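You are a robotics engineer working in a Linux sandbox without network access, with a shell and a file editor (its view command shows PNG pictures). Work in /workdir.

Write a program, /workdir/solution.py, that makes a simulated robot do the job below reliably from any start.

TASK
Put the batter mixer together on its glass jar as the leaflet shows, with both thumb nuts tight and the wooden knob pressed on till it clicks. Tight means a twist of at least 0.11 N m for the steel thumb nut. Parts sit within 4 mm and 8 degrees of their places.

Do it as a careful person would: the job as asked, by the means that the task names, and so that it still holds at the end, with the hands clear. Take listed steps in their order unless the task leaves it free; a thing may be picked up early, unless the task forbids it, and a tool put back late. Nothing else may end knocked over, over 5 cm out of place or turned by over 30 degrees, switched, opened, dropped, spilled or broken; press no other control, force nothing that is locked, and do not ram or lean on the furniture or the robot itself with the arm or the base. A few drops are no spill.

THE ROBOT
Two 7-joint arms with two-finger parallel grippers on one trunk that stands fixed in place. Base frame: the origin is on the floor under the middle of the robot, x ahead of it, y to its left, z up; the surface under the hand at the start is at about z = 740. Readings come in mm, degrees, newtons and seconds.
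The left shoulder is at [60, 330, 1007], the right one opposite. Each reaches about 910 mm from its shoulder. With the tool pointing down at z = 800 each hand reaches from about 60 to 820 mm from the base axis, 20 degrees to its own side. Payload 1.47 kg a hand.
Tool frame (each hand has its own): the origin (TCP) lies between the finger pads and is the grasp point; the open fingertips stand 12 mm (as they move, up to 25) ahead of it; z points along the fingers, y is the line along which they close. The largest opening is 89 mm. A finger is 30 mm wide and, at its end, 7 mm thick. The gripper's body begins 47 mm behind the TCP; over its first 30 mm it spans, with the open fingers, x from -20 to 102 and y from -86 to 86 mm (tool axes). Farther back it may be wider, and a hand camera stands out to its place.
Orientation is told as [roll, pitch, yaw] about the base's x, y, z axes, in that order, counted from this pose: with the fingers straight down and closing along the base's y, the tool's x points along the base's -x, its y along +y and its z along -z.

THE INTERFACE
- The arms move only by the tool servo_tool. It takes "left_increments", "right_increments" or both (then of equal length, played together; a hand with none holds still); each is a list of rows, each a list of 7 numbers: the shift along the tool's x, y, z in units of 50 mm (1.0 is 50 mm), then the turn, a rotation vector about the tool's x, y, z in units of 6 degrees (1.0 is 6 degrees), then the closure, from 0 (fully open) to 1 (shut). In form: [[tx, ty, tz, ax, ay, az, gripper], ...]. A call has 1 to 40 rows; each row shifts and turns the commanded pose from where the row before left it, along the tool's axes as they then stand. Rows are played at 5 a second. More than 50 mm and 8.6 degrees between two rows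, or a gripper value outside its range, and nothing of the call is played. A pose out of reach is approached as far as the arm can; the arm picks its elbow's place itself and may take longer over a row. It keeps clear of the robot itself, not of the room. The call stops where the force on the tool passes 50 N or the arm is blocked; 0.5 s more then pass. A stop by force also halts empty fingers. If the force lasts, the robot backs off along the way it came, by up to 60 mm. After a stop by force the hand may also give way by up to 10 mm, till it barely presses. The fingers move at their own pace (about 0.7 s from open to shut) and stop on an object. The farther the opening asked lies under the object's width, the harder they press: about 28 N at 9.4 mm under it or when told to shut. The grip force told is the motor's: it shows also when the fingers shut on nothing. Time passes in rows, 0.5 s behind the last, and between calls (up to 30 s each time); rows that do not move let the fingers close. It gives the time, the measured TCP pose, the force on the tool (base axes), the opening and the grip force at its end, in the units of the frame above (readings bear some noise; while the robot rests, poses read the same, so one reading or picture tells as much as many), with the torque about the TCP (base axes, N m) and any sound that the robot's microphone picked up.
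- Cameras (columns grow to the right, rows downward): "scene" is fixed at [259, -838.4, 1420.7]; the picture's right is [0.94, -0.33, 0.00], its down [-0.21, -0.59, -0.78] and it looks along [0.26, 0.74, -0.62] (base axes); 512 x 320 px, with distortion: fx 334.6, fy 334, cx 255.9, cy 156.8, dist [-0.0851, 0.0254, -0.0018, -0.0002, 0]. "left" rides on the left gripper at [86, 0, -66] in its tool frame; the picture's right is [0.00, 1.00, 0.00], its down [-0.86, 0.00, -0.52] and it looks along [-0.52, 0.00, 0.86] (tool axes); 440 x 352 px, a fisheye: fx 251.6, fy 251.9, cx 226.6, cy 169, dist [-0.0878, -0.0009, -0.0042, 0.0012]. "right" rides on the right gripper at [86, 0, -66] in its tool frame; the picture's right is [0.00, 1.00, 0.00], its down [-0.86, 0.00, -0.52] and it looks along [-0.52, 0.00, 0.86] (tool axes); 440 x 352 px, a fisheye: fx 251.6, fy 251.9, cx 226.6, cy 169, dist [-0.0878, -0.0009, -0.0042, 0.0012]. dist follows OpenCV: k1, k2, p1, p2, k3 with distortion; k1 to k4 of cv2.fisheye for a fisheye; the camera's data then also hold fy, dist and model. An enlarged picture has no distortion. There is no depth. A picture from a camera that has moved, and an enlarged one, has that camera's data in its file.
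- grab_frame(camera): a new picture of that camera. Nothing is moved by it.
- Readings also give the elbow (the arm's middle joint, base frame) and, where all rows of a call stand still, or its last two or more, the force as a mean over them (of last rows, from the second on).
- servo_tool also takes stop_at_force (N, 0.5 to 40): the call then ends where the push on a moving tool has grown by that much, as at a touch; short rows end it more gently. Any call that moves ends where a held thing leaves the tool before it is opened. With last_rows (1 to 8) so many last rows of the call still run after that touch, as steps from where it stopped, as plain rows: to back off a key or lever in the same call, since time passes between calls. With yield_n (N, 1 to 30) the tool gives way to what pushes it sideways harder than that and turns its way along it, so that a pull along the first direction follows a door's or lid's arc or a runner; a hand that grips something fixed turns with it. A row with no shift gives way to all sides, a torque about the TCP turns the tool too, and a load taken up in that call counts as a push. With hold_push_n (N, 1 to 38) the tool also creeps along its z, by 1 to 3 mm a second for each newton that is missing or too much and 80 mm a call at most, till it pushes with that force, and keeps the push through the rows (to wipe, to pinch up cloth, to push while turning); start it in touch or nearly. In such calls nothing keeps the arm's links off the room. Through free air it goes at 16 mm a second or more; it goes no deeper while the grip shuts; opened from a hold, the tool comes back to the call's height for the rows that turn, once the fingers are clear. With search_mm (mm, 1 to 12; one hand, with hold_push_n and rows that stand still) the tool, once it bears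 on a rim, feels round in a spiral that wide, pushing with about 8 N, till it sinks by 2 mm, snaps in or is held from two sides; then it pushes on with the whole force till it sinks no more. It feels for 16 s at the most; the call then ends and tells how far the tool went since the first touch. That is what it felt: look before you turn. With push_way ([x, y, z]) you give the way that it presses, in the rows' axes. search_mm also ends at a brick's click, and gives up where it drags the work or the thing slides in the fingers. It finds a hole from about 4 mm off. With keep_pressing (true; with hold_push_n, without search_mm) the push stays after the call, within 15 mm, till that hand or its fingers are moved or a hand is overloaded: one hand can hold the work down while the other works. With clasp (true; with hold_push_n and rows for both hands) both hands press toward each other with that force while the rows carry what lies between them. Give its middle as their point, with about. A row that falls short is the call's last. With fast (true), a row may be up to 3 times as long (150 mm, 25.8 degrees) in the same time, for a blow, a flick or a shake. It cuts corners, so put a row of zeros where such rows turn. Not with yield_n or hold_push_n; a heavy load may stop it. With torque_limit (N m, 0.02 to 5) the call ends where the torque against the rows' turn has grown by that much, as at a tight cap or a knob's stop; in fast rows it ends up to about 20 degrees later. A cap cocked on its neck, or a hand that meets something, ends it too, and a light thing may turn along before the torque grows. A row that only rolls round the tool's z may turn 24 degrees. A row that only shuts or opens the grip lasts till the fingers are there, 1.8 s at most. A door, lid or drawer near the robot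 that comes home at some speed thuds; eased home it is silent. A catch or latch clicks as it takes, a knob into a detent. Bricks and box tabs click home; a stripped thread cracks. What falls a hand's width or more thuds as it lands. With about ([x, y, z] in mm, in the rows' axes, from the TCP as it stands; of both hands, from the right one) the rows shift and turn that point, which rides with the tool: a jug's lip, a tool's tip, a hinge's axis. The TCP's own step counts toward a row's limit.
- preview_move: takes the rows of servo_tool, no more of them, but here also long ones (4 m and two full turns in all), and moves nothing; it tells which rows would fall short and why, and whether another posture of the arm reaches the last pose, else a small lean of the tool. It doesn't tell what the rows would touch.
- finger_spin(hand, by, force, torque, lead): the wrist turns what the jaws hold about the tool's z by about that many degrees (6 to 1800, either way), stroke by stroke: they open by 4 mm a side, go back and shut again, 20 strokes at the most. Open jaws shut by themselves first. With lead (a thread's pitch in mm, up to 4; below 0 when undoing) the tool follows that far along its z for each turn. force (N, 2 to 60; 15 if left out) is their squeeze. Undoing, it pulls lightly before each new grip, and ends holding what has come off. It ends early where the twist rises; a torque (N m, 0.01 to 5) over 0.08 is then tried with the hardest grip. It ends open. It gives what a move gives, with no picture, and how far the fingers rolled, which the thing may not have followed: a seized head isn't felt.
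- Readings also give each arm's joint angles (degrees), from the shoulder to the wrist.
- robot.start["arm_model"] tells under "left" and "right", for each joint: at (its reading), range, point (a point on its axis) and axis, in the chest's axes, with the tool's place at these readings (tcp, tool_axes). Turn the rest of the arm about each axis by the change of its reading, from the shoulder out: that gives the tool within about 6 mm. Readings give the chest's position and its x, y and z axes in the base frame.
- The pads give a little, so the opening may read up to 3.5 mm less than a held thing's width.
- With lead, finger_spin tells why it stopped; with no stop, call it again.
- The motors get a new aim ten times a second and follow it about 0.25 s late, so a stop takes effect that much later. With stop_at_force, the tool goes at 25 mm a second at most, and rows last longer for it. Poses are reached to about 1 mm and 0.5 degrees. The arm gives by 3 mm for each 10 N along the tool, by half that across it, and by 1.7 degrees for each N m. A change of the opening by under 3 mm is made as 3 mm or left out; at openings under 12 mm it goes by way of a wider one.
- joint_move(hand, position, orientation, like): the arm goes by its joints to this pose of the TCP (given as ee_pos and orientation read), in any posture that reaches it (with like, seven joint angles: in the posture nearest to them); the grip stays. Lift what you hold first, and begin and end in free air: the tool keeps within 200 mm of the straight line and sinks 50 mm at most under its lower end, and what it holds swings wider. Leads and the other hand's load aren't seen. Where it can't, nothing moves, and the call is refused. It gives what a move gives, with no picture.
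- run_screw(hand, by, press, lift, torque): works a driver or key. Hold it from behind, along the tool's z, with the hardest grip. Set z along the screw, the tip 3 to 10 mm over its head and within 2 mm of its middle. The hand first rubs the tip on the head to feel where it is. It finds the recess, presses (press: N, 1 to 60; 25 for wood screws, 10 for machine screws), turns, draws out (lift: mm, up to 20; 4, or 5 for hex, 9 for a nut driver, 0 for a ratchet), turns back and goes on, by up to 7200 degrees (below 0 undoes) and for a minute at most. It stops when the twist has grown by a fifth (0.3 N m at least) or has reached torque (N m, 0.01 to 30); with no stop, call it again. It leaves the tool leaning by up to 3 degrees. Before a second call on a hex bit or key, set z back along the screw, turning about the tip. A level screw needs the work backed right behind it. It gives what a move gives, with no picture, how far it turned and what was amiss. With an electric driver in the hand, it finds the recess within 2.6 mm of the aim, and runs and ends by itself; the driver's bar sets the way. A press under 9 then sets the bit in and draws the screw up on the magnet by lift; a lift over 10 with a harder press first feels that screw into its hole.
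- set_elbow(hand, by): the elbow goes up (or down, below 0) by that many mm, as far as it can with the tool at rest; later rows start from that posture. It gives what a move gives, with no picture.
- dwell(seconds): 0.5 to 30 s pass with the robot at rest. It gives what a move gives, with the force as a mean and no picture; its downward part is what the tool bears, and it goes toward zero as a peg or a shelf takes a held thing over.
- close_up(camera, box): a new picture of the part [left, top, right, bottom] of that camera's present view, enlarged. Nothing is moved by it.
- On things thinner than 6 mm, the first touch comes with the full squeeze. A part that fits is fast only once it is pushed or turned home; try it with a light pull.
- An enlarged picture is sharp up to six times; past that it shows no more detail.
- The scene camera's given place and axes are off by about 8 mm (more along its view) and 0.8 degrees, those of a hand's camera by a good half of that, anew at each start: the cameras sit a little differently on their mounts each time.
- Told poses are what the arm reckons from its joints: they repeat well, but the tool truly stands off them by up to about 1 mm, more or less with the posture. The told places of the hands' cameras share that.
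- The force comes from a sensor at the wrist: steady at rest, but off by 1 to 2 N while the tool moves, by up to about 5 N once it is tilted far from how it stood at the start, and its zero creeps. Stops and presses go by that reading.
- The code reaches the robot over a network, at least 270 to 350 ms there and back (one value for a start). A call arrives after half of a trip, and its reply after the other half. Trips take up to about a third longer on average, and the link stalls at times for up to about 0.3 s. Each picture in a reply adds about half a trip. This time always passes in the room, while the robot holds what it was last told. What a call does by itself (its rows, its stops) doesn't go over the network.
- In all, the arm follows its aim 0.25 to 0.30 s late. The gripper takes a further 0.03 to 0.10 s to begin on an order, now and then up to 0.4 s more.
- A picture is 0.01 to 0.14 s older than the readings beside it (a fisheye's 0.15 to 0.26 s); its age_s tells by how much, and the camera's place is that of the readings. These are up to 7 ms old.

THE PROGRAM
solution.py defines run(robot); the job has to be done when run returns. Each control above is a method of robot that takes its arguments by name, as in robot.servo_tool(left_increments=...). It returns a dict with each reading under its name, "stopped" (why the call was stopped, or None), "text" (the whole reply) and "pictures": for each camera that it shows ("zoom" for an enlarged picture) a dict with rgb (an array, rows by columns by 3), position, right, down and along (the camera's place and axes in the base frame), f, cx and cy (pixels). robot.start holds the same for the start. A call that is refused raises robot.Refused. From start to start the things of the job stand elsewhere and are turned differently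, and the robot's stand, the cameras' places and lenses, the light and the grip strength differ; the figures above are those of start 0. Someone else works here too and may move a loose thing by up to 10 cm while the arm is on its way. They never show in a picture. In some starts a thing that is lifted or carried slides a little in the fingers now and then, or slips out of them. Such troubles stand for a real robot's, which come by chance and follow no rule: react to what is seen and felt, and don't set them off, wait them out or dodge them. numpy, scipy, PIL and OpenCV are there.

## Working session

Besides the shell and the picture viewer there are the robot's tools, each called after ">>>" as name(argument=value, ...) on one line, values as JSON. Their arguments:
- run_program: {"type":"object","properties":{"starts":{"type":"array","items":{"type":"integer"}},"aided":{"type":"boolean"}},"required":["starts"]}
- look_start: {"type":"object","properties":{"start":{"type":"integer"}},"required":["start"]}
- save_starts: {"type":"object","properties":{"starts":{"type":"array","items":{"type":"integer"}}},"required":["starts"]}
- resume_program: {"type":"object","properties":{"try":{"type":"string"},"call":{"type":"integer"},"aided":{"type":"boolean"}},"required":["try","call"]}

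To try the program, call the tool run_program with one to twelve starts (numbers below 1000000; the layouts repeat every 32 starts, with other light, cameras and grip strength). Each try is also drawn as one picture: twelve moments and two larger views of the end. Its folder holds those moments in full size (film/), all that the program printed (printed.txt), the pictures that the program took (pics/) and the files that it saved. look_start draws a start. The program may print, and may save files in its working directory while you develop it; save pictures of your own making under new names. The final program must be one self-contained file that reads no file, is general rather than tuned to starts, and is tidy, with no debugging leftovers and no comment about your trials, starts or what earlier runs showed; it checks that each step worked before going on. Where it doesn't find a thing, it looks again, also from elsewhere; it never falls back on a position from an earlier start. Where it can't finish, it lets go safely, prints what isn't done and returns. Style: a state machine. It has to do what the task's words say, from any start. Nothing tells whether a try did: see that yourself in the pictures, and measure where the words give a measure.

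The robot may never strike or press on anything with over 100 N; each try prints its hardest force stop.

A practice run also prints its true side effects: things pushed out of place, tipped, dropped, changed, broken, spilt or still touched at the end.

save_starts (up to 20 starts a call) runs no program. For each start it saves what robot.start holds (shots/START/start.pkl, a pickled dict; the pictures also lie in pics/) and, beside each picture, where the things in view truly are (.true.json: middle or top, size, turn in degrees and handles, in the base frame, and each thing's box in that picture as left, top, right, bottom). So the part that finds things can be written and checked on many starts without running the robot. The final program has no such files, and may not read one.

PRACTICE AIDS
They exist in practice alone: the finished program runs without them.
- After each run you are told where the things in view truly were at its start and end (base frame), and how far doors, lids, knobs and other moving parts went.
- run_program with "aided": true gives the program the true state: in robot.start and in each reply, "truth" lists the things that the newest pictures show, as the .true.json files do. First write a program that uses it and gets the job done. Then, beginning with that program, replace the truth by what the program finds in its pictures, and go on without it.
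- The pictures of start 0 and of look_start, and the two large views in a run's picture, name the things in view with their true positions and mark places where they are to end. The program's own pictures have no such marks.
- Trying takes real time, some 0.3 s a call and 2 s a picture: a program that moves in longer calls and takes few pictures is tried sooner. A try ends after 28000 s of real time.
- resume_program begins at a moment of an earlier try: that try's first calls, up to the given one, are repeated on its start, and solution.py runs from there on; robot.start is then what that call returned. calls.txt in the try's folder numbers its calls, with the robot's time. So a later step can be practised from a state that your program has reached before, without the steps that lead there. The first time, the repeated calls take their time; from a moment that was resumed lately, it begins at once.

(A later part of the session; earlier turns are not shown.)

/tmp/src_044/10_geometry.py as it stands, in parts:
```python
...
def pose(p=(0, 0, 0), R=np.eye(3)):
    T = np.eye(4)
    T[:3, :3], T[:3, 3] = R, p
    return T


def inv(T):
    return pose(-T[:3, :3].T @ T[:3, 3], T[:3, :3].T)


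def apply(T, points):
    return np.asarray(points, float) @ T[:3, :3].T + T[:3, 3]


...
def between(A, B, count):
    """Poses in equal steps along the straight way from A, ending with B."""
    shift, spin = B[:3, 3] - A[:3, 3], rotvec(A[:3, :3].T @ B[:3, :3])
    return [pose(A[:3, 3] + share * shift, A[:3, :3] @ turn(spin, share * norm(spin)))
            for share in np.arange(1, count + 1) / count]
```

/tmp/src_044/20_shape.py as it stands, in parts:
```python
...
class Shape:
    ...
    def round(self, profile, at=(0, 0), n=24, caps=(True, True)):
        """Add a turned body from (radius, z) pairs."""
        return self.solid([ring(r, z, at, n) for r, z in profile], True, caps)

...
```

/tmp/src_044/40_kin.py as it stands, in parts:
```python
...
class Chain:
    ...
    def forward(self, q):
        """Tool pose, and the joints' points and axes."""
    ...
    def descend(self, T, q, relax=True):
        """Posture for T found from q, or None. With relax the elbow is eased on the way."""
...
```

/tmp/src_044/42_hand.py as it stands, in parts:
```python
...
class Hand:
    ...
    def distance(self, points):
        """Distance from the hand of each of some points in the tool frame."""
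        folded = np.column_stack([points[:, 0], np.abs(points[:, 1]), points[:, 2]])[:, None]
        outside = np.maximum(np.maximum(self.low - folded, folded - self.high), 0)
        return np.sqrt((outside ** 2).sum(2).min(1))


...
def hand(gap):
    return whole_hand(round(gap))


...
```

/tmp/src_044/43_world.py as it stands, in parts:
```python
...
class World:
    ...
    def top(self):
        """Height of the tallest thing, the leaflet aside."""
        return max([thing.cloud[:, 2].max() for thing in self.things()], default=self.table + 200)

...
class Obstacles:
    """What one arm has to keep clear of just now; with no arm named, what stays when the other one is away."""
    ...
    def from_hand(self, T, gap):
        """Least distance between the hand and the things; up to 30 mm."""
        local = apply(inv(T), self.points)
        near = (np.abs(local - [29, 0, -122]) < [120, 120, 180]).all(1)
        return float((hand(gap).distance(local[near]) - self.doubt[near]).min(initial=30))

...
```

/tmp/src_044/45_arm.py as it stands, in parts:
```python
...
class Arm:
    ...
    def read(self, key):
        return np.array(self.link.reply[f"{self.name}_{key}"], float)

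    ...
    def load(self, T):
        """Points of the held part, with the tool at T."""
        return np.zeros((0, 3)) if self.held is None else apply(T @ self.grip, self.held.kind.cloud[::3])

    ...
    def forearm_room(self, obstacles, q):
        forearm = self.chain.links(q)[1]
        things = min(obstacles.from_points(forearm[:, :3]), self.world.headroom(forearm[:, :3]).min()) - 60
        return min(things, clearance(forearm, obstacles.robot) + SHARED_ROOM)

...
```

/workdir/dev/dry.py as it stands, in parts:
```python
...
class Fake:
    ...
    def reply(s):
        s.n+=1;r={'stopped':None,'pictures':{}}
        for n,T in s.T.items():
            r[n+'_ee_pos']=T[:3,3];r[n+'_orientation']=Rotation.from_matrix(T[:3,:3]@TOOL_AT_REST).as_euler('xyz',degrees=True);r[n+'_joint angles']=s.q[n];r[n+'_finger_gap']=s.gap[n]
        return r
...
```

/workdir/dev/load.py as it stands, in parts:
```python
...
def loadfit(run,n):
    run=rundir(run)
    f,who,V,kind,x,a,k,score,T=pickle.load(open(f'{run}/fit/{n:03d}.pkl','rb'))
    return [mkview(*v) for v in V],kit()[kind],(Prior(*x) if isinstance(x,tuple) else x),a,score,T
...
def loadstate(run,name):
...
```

```bash
cd /workdir; awk '/#876 t/,0' runs/044_start77/log.txt | cut -c1-200; sed -n 875,888p runs/044_start77/calls.txt; cat > /tmp/k2.py <<'E'
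exec(open('/workdir/dev/load.py').read())
job=loadstate('044_start77','876_check');w=job.world;a=job.arm
V=loadfit('044_start77',164)[0];o=Obstacles(w,a)
P=[v.told@inv(a.mount) for v in V]
for T in [a.tool]+P: print(T[:3,3],T[:3,2],T[:3,0],o.from_hand(T,88.8))
print('knob',w.built['knob'].core, w.top())
job.link.reply[a.name+'_finger_gap']=88.8
print([round(o.from_hand(S,88.8),1) for S in between(P[0],P[1],20)])
print([round(o.from_hand(S,88.8),1) for S in between(a.tool,P[0],20)])
E
python3 /tmp/k2.py
```

```text
== #876 t=2413 real=4209 knob: check
   #881 joint_move right {'hand': 'right'} pos [ 420.1  102.7 1028.8] F [0.5 0.2 0.5] M [ 0.05  0.09 -0.02] gap 88.9 stop=None []
  fit164 locate_base r bridged plate a=0.64 core [567.22  19.44 868.82] tilt 0.1 yaw -91.6 d [-1.54  1.24  0.85] r [ 0.08 -0.14 -0.57]
  fit165 locate r knob a=0.37 core [529.34  20.31 938.66] tilt 2.8 yaw 58.1 d [-0.1   0.46 -5.68] r [-2.12 -1.76  0.47]
== #885 t=2425 real=4229 end: choose
== #885 t=2425 real=4229 end: finish
875 2408.8 s servo_tool
876 2413.4 s servo_tool
877 2415.1 s servo_tool
878 2417.2 s servo_tool
879 2417.5 s close_up
880 2418.0 s close_up
881 2422.1 s joint_move
882 2423.3 s servo_tool
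883 2425.0 s servo_tool
884 2425.3 s close_up
885 2425.8 s close_up
886 2428.6 s servo_tool
887 2435.1 s servo_tool
888 2436.4 s servo_tool
[ 527.17   18.79 1025.26] [-0. -0. -1.] [ 1. -0. -0.] 30.0
[ 578.87   26.77 1028.43] [ 0.17  0.1  -0.98] [0.85 0.49 0.19] 30.0
[466.98  76.04 979.46] [ 0.77 -0.45 -0.46] [ 0.4  -0.23  0.89] 30.0
knob [527.83  18.51 933.36] 949.7328331839008
[30.0, 30.0, 30.0, 30.0, 30.0, 30.0, 30.0, 30.0, 30.0, 30.0, 30.0, 30.0, 30.0, 30.0, 30.0, 30.0, 30.0, 30.0, 30.0, 30.0]
[30.0, 30.0, 30.0, 30.0, 30.0, 30.0, 30.0, 30.0, 30.0, 30.0, 30.0, 30.0, 30.0, 30.0, 30.0, 30.0, 30.0, 30.0, 30.0, 30.0]
```

```bash
cd /workdir; cat >> /tmp/k2.py <<'E'
q0=a.joints;print('q876',q0)
for S in between(a.tool,P[0],10): q0=a.chain.descend(S,q0,relax=False)
j2=loadstate('044_start77','885_finish');a2=j2.arms[1];q2=a2.joints;print('q0',q0,'q885',q2)
E=pose([420.1,102.7,1028.8],P[1][:3,:3]);q1=q2
for S in between(P[1],E,10): q1=a.chain.descend(S,q1,relax=False)
print('q1',q1)
kn=w.built['knob'].cloud
for q in np.linspace(q0,q1,13):
    T=a.chain.forward(q)[0];print(T[:3,3],T[:3,2],round(hand(88.8).distance(apply(inv(T),kn)).min(),1),round(a.forearm_room(o,q),1))
E
python3 /tmp/k2.py | tail -17; python3 - <<'E'
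import glob
print(sorted(glob.glob('/workdir/runs/044_start77/film/*')))
E
```

```text
[30.0, 30.0, 30.0, 30.0, 30.0, 30.0, 30.0, 30.0, 30.0, 30.0, 30.0, 30.0, 30.0, 30.0, 30.0, 30.0, 30.0, 30.0, 30.0, 30.0]
q876 [ 73.3  29.7 -51.3  78.2  23.   82.9  23.2]
q0 [ 69.63  28.   -46.66  81.46  21.84  68.02  -8.07] q885 [ 63.2  23.9   3.3  99.7 -65.   80.9 123. ]
q1 [ 67.74  22.3    5.78  94.29 -62.05  89.63 119.73]
[ 578.85   26.73 1028.49] [ 0.17  0.1  -0.98] 70.6 40.0
[ 557.51   29.33 1008.96] [ 0.14  0.   -0.99] 53.7 40.0
[537.55  30.68 993.33] [ 0.13 -0.1  -0.99] 44.5 40.0
[519.37  31.36 981.56] [ 0.14 -0.19 -0.97] 36.0 40.0
[503.23  32.02 973.55] [ 0.16 -0.28 -0.95] 32.8 40.0
[489.22  33.32 969.2 ] [ 0.2  -0.36 -0.91] 37.1 40.0
[477.22  35.9  968.37] [ 0.26 -0.42 -0.87] 46.3 40.0
[466.93  40.36 970.89] [ 0.33 -0.48 -0.82] 50.3 40.0
[457.88  47.18 976.63] [ 0.41 -0.51 -0.76] 57.2 40.0
[449.45  56.72 985.43] [ 0.5  -0.52 -0.69] 69.6 40.0
[440.89  69.18 997.15] [ 0.59 -0.52 -0.62] 89.1 40.0
[ 431.38   84.56 1011.64] [ 0.68 -0.49 -0.54] 114.8 40.0
[ 420.06  102.64 1028.78] [ 0.77 -0.45 -0.46] 133.8 40.0
['/workdir/runs/044_start77/film/00_0s.png', '/workdir/runs/044_start77/film/01_50s.png', '/workdir/runs/044_start77/film/02_117s.png', '/workdir/runs/044_start77/film/03_200s.png', '/workdir/runs/044_start77/film/04_363s.png', '/workdir/runs/044_start77/film/05_558s.png', '/workdir/runs/044_start77/film/06_777s.png', '/workdir/runs/044_start77/film/07_1084s.png', '/workdir/runs/044_start77/film/08_1340s.png', '/workdir/runs/044_start77/film/09_1727s.png', '/workdir/runs/044_start77/film/10_2046s.png', '/workdir/runs/044_start77/film/11_2437s.png']
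```

```bash
cd /workdir; wc -l src/*.py; cat build.sh; cat src/45_arm.py
```

```text
    14 src/00_head.py
    90 src/10_geometry.py
   106 src/20_shape.py
   156 src/25_parts.py
   329 src/30_vision.py
   166 src/35_survey.py
    88 src/40_kin.py
    57 src/42_hand.py
   142 src/43_world.py
   367 src/45_arm.py
   209 src/60_grasp.py
   661 src/70_job.py
  2385 total
#!/bin/bash
# ./build.sh '{"stop":"plate"}'  -> dev build;  ./build.sh final -> clean build
cd /workdir
if [ "$1" = final ]; then cat src/*.py > solution.py; else (cat src/*.py; echo "CFG = ${1:-{\}}"; cat dev/debug.py) > solution.py; fi
python3 -m py_compile solution.py && rm -rf __pycache__ && wc -l solution.py
# ---------------------------------------------------------------- one arm

TOOL_AT_REST = np.diag([-1.0, 1.0, -1.0])
JOINT_MARGIN, LEAST_SLACK, SHARED_ROOM, TOUCH = 8, 8, 40, 5


class Refusal(Trouble):
    """The robot would not take a call."""


class Link:
    """The robot and its latest readings."""

    def __init__(self, robot):
        self.robot, self.reply, self.picture, self.sounds = robot, dict(robot.start), None, ""

    def call(self, control, **arguments):
        try:
            reply = getattr(self.robot, control)(**arguments)
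        except self.robot.Refused as refusal:
            raise Refusal(f"{control} was refused: {refusal}") from refusal
        self.reply.update(reply)
        self.picture = reply["pictures"].get("zoom")
        self.sounds += f" {reply['heard']}" if "heard" in reply else ""
        return reply["stopped"]


class Arm:
    """Moves one hand clear of the things in the world, and looks with its camera."""

    def __init__(self, link, name, world, dice):
        start = link.reply
        self.link, self.name, self.world, self.dice = link, name, world, dice
        self.chain = Chain(start["arm_model"][name], pose(start["chest position"], np.array(start["chest axes"]).T))
        self.lens, self.correction, self.zeros = start["pictures"][name], np.eye(4), np.zeros(7)
        self.mount = inv(self.tool) @ camera_pose(self.lens)
        self.home = pose([400, 1.7 * self.chain.shoulder[1], 1100], downward(0))
        self.aim, self.closure = self.tool, 0.0
        self.held, self.grip, self.width = None, None, 0.0
        self.postures, self.shunned, self.stuck = {}, [], False

    def read(self, key):
        return np.array(self.link.reply[f"{self.name}_{key}"], float)

    @property
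    def joints(self):
        return self.read("joint angles")

    @property
    def tool(self):
        """Where the tool is: its told pose, corrected for the zeros of the joints."""
        R = Rotation.from_euler("xyz", self.read("orientation"), degrees=True).as_matrix()
        return bend(self.chain.forward(self.joints)[1:], self.zeros) @ pose(self.read("ee_pos"), R @ TOOL_AT_REST)

    @property
    def gap(self):
        return float(self.read("finger_gap"))

    def load(self, T):
        """Points of the held part, with the tool at T."""
        return np.zeros((0, 3)) if self.held is None else apply(T @ self.grip, self.held.kind.cloud[::3])

    # -- what can be reached

    def posture(self, T):
        """The easiest posture that reaches T, or None."""
        if self.chain.slack(T) < LEAST_SLACK:
            return None
        key = (*np.round(T[:3, 3] / 8), *np.round(T[:3, :3].ravel() * 12))
        if key not in self.postures:
            found = [q for q in self.chain.postures(T) if self.within_limits(q, JOINT_MARGIN + 6)]
            self.postures[key] = min(found, key=lambda q: self.chain.strain(q)[0], default=None)
        return self.postures[key]

    def within_limits(self, q, margin):
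        return (q > self.chain.low + margin).all() and (q < self.chain.high - margin).all()

    def forearm_room(self, obstacles, q):
        forearm = self.chain.links(q)[1]
        things = min(obstacles.from_points(forearm[:, :3]), self.world.headroom(forearm[:, :3]).min()) - 60
        return min(things, clearance(forearm, obstacles.robot) + SHARED_ROOM)

    def effort(self, obstacles, T):
        """How hard T is for the arm; infinite if it is out of reach."""
        q, room = self.posture(T), clearance(apply(T, hand(40).points), obstacles.robot)
        if q is None or room < 0 or self.forearm_room(obstacles, q) < 10:
            return np.inf
        failures = sum(norm(S[:3, 3] - T[:3, 3]) < 120 and turn_between(S, T) < 12 for S in self.shunned)
        return self.chain.strain(q)[0] + max(0, 45 - self.chain.slack(T)) / 15 + max(0, 25 - room) / 3 + 10 * failures

    def elbow_room(self, T, other, S):
        """Least distance between this arm at T and the other at S, hand against hand aside."""
        mine, theirs = np.vstack(self.chain.links(self.posture(T))), np.vstack(other.chain.links(other.posture(S)))
        return min(clearance(mine, theirs) + SHARED_ROOM,
                   clearance(apply(T, hand(40).points), theirs), clearance(apply(S, hand(40).points), mine))

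    def room(self, obstacles, T):
        """Least distance of the hand at T, and of what it holds, from anything."""
        load, gap = self.load(T), self.gap
        return min(obstacles.from_hand(T, gap), obstacles.under_hand(T, gap),
                   obstacles.from_points(load), self.world.headroom(load).min(initial=30),
                   clearance(apply(T, hand(gap).points), obstacles.robot))

    def follow(self, obstacles, q, way, margin):
        """Posture in which straight moves through some poses end, or None if they are not free.

        Only over a cramped start or end may the way be as cramped.
        """
        ends = [(S, self.room(obstacles, S)) for S in (way[0], way[-1])]
        for A, B in zip(way, way[1:]):
            for T in between(A, B, int(max(norm(B[:3, 3] - A[:3, 3]) / 15, turn_between(A, B) / 6)) + 1):
                q = self.chain.descend(T, q, relax=False)
                if q is None or not self.within_limits(q, JOINT_MARGIN):
                    return None
                need = min(max(room, norm((T - S)[:2, 3]) / 8 + turn_between(S, T) / 4) for S, room in ends)
                if self.room(obstacles, T) < min(margin, need) - 1 or self.forearm_room(obstacles, q) < 0:
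                    return None
        return q

    def can_swing(self, obstacles, q, end, margin):
        """Whether the way by the joints between two postures is free."""
        postures = np.linspace(q, end, 30)
        rooms = [min(self.room(obstacles, self.chain.forward(q)[0]), self.forearm_room(obstacles, q) + 20) for q in postures]
        return min(rooms) >= max(min(margin + 8, rooms[0], rooms[-1]) - 1, 2)

    def detour(self, obstacles, q, end):
        """A posture drawn by lot by way of which the joints get freely from q to the end; None if it will not do."""
        via = q + (end - q) * self.dice.random(7) + self.dice.normal(0, 10, 7)
        start, place, finish = (self.chain.forward(posture)[0][:3, 3] for posture in (q, via, end))
        near = norm(place - (start + finish) / 2) < 300 and place[2] > min(start[2], finish[2])
        if near and self.within_limits(via, JOINT_MARGIN + 6):
            if self.can_swing(obstacles, q, via, 12) and self.can_swing(obstacles, via, end, 12):
                return via
        return None

    def raised(self, T, extra):
        """T, lifted till the hand and its load are well over everything that stands on the table."""
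        lowest = np.vstack([apply(T, hand(self.gap).points), self.load(T)])[:, 2].min()
        T = shifted(T, Z * max(0, self.world.top() + 55 + extra - lowest))
        for _ in range(6):
            if self.chain.slack(T) < 3 * LEAST_SLACK:
                T = shifted(T, 15 * unit((self.chain.shoulder - T[:3, 3]) * [1, 1, 0]))
        return T

    def ways_up(self, T):
        """Ways from T to a pose over everything: straight up, or first back along the fingers."""
        backed = [T @ pose([0, 0, -back]) for back in (0, 60, 25)]
        return [[T, S, self.raised(S, extra)] for extra in (0, 90) for S in backed]

    def route(self, T, by_joints):
        """The legs of a free way to T, each a pose and, if it is gone by the joints, a posture.

        An arm that has just found no way also tries detours.
        """
        obstacles, here, q, best = Obstacles(self.world, self), self.tool, self.joints, self.posture(T)
        if best is None:
            raise Blocked(f"the {self.name} arm does not reach there")

        def straight(start, way):
            end = None if by_joints else self.follow(obstacles, start, way, margin)
            return end is not None and self.chain.strain(end)[0] < self.chain.strain(best)[0] + 0.5

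        for margin in (12, 6, 2):
            if straight(q, [here, T]):
                return [(T, None)]
            exits = [(way[1:], self.follow(obstacles, q, way, margin)) for way in self.ways_up(here)] + [([here], q)]
            entries = [(way[::-1], self.chain.descend(way[-1], best)) for way in self.ways_up(T)] + [([T], best)]
            exits = [(way, end) for way, end in exits if end is not None]
            entries = [(way, start) for way, start in entries
                       if start is not None and self.follow(obstacles, start, way, margin) is not None]
            for (out, q_up), (down, q_over) in itertools.product(exits, entries):
                crossing = self.follow(obstacles, q_up, [out[-1], down[0]], margin)
                if crossing is not None and straight(crossing, down):
                    return [(S, None) for S in out + down]
                if self.can_swing(obstacles, q_up, q_over, margin):
                    return [(S, None) for S in out] + [(down[0], q_over)] + [(S, None) for S in down[1:]]
        pairs = itertools.product(exits, [(down, q_over) for down, q_over in entries if len(down) > 1])
        for (out, q_up), (down, q_over) in itertools.islice(itertools.cycle(pairs), 400 if self.stuck else 0):
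            via = self.detour(obstacles, q_up, q_over)
            if via is not None:
                swings = [(self.chain.forward(via)[0], via), (down[0], q_over)]
                return [(S, None) for S in out] + swings + [(S, None) for S in down[1:]]
        raise Blocked(f"no free way for the {self.name} arm")

    # -- moves

    def call(self, control, **arguments):
        """Work a control of this arm, and see that it has not lost what it holds."""
        stopped = self.link.call(control, **arguments)
        if self.held is not None and self.gap < 1.5:
            name, self.held, self.aim = self.held.kind.name, None, self.tool
            raise Lost(f"the {name} slipped out of the fingers")
        return stopped

    def go(self, T, gap=None):
        """Take the hand to T through free air; empty jaws are first set to a gap."""
        if gap is not None:
            self.ready_jaws(gap)
        try:
            if not any(all(self.leg(S, q) for S, q in self.route(T, by_joints)) for by_joints in (False, True)):
                raise Blocked(f"the {self.name} hand did not get where it was sent")
        except Blocked:
            self.shunned.append(T)
            self.stuck = True
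            raise
        self.stuck = False

    def ready_jaws(self, gap):
        """Set the jaws to a gap, if they are empty; higher up if there is no room for that here."""
        if self.held is None and abs(self.gap - gap) > 3:
            obstacles = Obstacles(self.world, self)
            if min(obstacles.from_hand(self.tool, width) for width in np.linspace(self.gap, gap, 4)[1:]) < 4:
                self.go(self.raised(self.tool, 0))
            self.jaws(gap)

    def leg(self, T, q):
        """Go to T, straight or into a posture. Gives whether the hand got there."""
        if q is None and norm(T[:3, 3] - self.aim[:3, 3]) < 1 and turn_between(T, self.aim) < 0.4:
            return True
        stopped = self.line(T) if q is None else self.swing(T, q)
        self.aim = self.tool
        if stopped:
            raise Lost(f"the {self.name} hand met something on its way")
        return norm(self.aim[:3, 3] - T[:3, 3]) < 10 and turn_between(self.aim, T) < 4

    def joint_move(self, T, q):
        angles = Rotation.from_matrix(T[:3, :3] @ TOOL_AT_REST).as_euler("xyz", degrees=True)
        stopped = self.call("joint_move", hand=self.name, position=T[:3, 3].tolist(), orientation=angles.tolist(),
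                            like=q.tolist())
        self.aim = self.tool
        return stopped

    def swing(self, T, q):
        """Go to T by the joints. If the robot will not, go the same way in short stages."""
        with contextlib.suppress(Refusal):
            return self.joint_move(T, q)
        stages = np.linspace(self.joints, q, 7)[1:]
        for S, stage in zip([self.chain.forward(stage)[0] for stage in stages[:-1]] + [T], stages):
            try:
                stopped = self.joint_move(S, stage)
            except Refusal:
                stopped = self.line(S)
            if stopped or norm(self.tool[:3, 3] - S[:3, 3]) > 30:
                break
        return stopped

    def line(self, *targets, step=25.0, rest=1, **options):
        """Move the commanded pose straight to each target in turn. Gives the reason if the move was stopped."""
        poses = [self.aim]
        for T in targets:
            count = max(norm(T[:3, 3] - poses[-1][:3, 3]) / step, turn_between(poses[-1], T) / min(7, 1 + step / 2))
            poses += between(poses[-1], T, min(int(count) + 1, 41 - rest - len(poses)))
        moves = [inv(A) @ B for A, B in zip(poses, poses[1:])] + [np.eye(4)] * rest
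        rows = [[*(move[:3, 3] / 50), *(rotvec(move[:3, :3]) / 6), self.closure] for move in moves]
        stopped = self.call("servo_tool", **{f"{self.name}_increments": np.round(rows, 7).tolist()}, **options)
        self.aim = self.tool if stopped else poses[-1]
        return stopped

    def settle(self, T):
        """Bring the hand, which is near T, right onto it. Gives the offset of the commanded pose."""
        for _ in range(3):
            if norm(T[:3, 3] - self.tool[:3, 3]) > 0.25 or turn_between(T, self.tool) > 0.15:
                self.line(T @ inv(self.tool) @ self.aim, step=4, rest=2)
        return self.aim @ inv(self.tool)

    def lower(self, T):
        """Lower the hand gently to T, or till it touches something. Gives how far over T it is then."""
        if self.aim[2, 3] - T[2, 3] < 50 or not self.line(shifted(T, 25 * Z), step=4, rest=0, stop_at_force=TOUCH):
            self.line(T, step=1.5, stop_at_force=TOUCH)
        return self.tool[2, 3] - T[2, 3]

    def sink(self, T, near):
        """Lower the hand to within `near` of T; wherever it lands on a rim, try again close by."""
        if self.lower(T) < near:
            return True
        for shift in np.vstack([ring(0.8, 0, n=6), ring(1.6, 0, n=8, phase=20)]):
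            lift = self.tool[2, 3] - T[2, 3] + 2.5
            self.line(shifted(self.aim, 2.5 * Z), shifted(T, shift + lift * Z), step=1.5)
            if self.lower(shifted(T, shift)) < near:
                return True
        return False

    def bear_down(self, T, force, enough=lambda: False):
        """Lower the hand onto what is at T and press on it, up to that force. Gives the force reached."""
        free, pressed = self.read("force")[2], 0.0
        self.lower(T)
        while pressed < force and self.aim[2, 3] > T[2, 3] - 1.2 * force - 5 and not enough():
            if self.line(shifted(self.aim, -min(3, 0.6 + (force - pressed) / 5) * Z), step=1, rest=2):
                break
            pressed = self.read("force")[2] - free
        return pressed

    @contextlib.contextmanager
    def leaning(self, T, force):
        """Keep the shut fingers pressed down on what is at T; they come and go along their own length."""
        hover = shifted(T, 15 * Z)
        self.go(hover @ pose([0, 0, -70]), 0)
        try:
            self.line(hover, step=6, stop_at_force=2 * TOUCH)
            if self.bear_down(self.settle(shifted(T, 8 * Z)) @ T, force) < force or abs(self.tool[2, 3] - T[2, 3]) > 7:
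                raise Trouble(f"the {self.name} fingers did not come to rest on the mixer")
            yield
        finally:
            self.line(hover, hover @ pose([0, 0, -70]), step=6)

    def jaws(self, gap):
        self.closure = float(np.clip(1 - gap / FULL_GAP, 0, 1))
        self.link.call("servo_tool", **{f"{self.name}_increments": [[0.0] * 6 + [self.closure]]})

    def spin(self, degrees, torque):
        """Screw what is between the jaws on or off. Gives whether the twist reached that torque."""
        stopped = self.call("finger_spin", hand=self.name, by=degrees, lead=float(np.copysign(THREAD_PITCH, degrees)),
                            torque=torque)
        self.aim, self.closure = self.tool, 1 - self.gap / FULL_GAP
        return "torque asked for" in (stopped or "")

    # -- looking

    def look(self, point, radius, unscreened=()):
        """Enlarged picture of the ball round a point. Things that are not to count as in the way may be named."""
        local = apply(inv(self.tool @ self.mount @ self.correction), point)
        flat = local[:2] / local[2]
        half = radius / local[2] * np.sqrt(1 + flat ** 2)
        rim = lens_project(self.lens, np.array([[*(flat + half * s), 1] for s in ((-1, 0), (0, -1), (1, 0), (0, 1))]))
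        size = np.array(self.lens["rgb"].shape[1::-1])
        low, high = np.clip(rim.min(0), 0, size - 20), np.clip(rim.max(0), 20, size)
        self.link.call("close_up", camera=self.name, box=[*low.tolist(), *high.tolist()])
        screens = [(thing.kind.shape, thing.T) for thing in self.world.built.values() if thing not in unscreened]
        for arm in self.world.arms:
            screens += finger_screens(arm.tool, arm.gap)
            if arm.held not in (None, *unscreened):
                screens.append((arm.held.kind.shape, arm.tool @ arm.grip))
        return View(self.link.picture, self.name, self.tool @ self.mount, self.correction, screens)

    def tour(self, point, radius, count, variety=0.0):
        """Go to so many places from which a thing shows from different sides, and yield at each."""
        self.ready_jaws(FULL_GAP)
        obstacles, earlier = Obstacles(self.world, self), []
        sight = turn(Y, 0 if self.held is None else 22) @ self.mount[:3, 2]
        for i in range(count):
            distance = 150 + 1.3 * radius + 90 * variety * (i % 2)
            options = []
            for side, tilt in itertools.product(range(0, 360, 30), (-32, -20, 0, 20, 32)):
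                R = downward(side, angle(sight, Z) + tilt)
                way, T = R @ sight, pose(point - R @ (distance * sight + self.mount[:3, 3]), R)
                back = next((d for d in range(0, 161, 20) if self.room(obstacles, shifted(T, -d * way)) > 20), None)
                if back is None:
                    continue
                T = shifted(T, -back * way)
                clear = obstacles.from_points(point - np.outer(np.arange(radius + 30, distance, 10), way))
                cost = back / 50 + max(0, 25 - clear) / 6 + turn_between(self.aim, T) / 90 + abs(abs(tilt) - 20) / 40
                cost += max(0, 45 - min([angle(way, w) for w, _ in earlier], default=45)) / 6
                cost += variety * max(0, 70 - min([turn_between(T, S) for _, S in earlier], default=70)) / 10
                options.append((cost + 0.6 * self.dice.random(), way, T))
            options.sort(key=first)
            reachable = ((cost + self.effort(obstacles, T), way, T) for cost, way, T in options)
            best = itertools.islice((option for option in reachable if option[0] < np.inf), 5)
            for _, way, T in sorted(best, key=first):
                with contextlib.suppress(Blocked):
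                    self.go(T)
                    break
            else:
                raise Trouble(f"the {self.name} camera gets no view")
            earlier.append((way, T))
            yield
```

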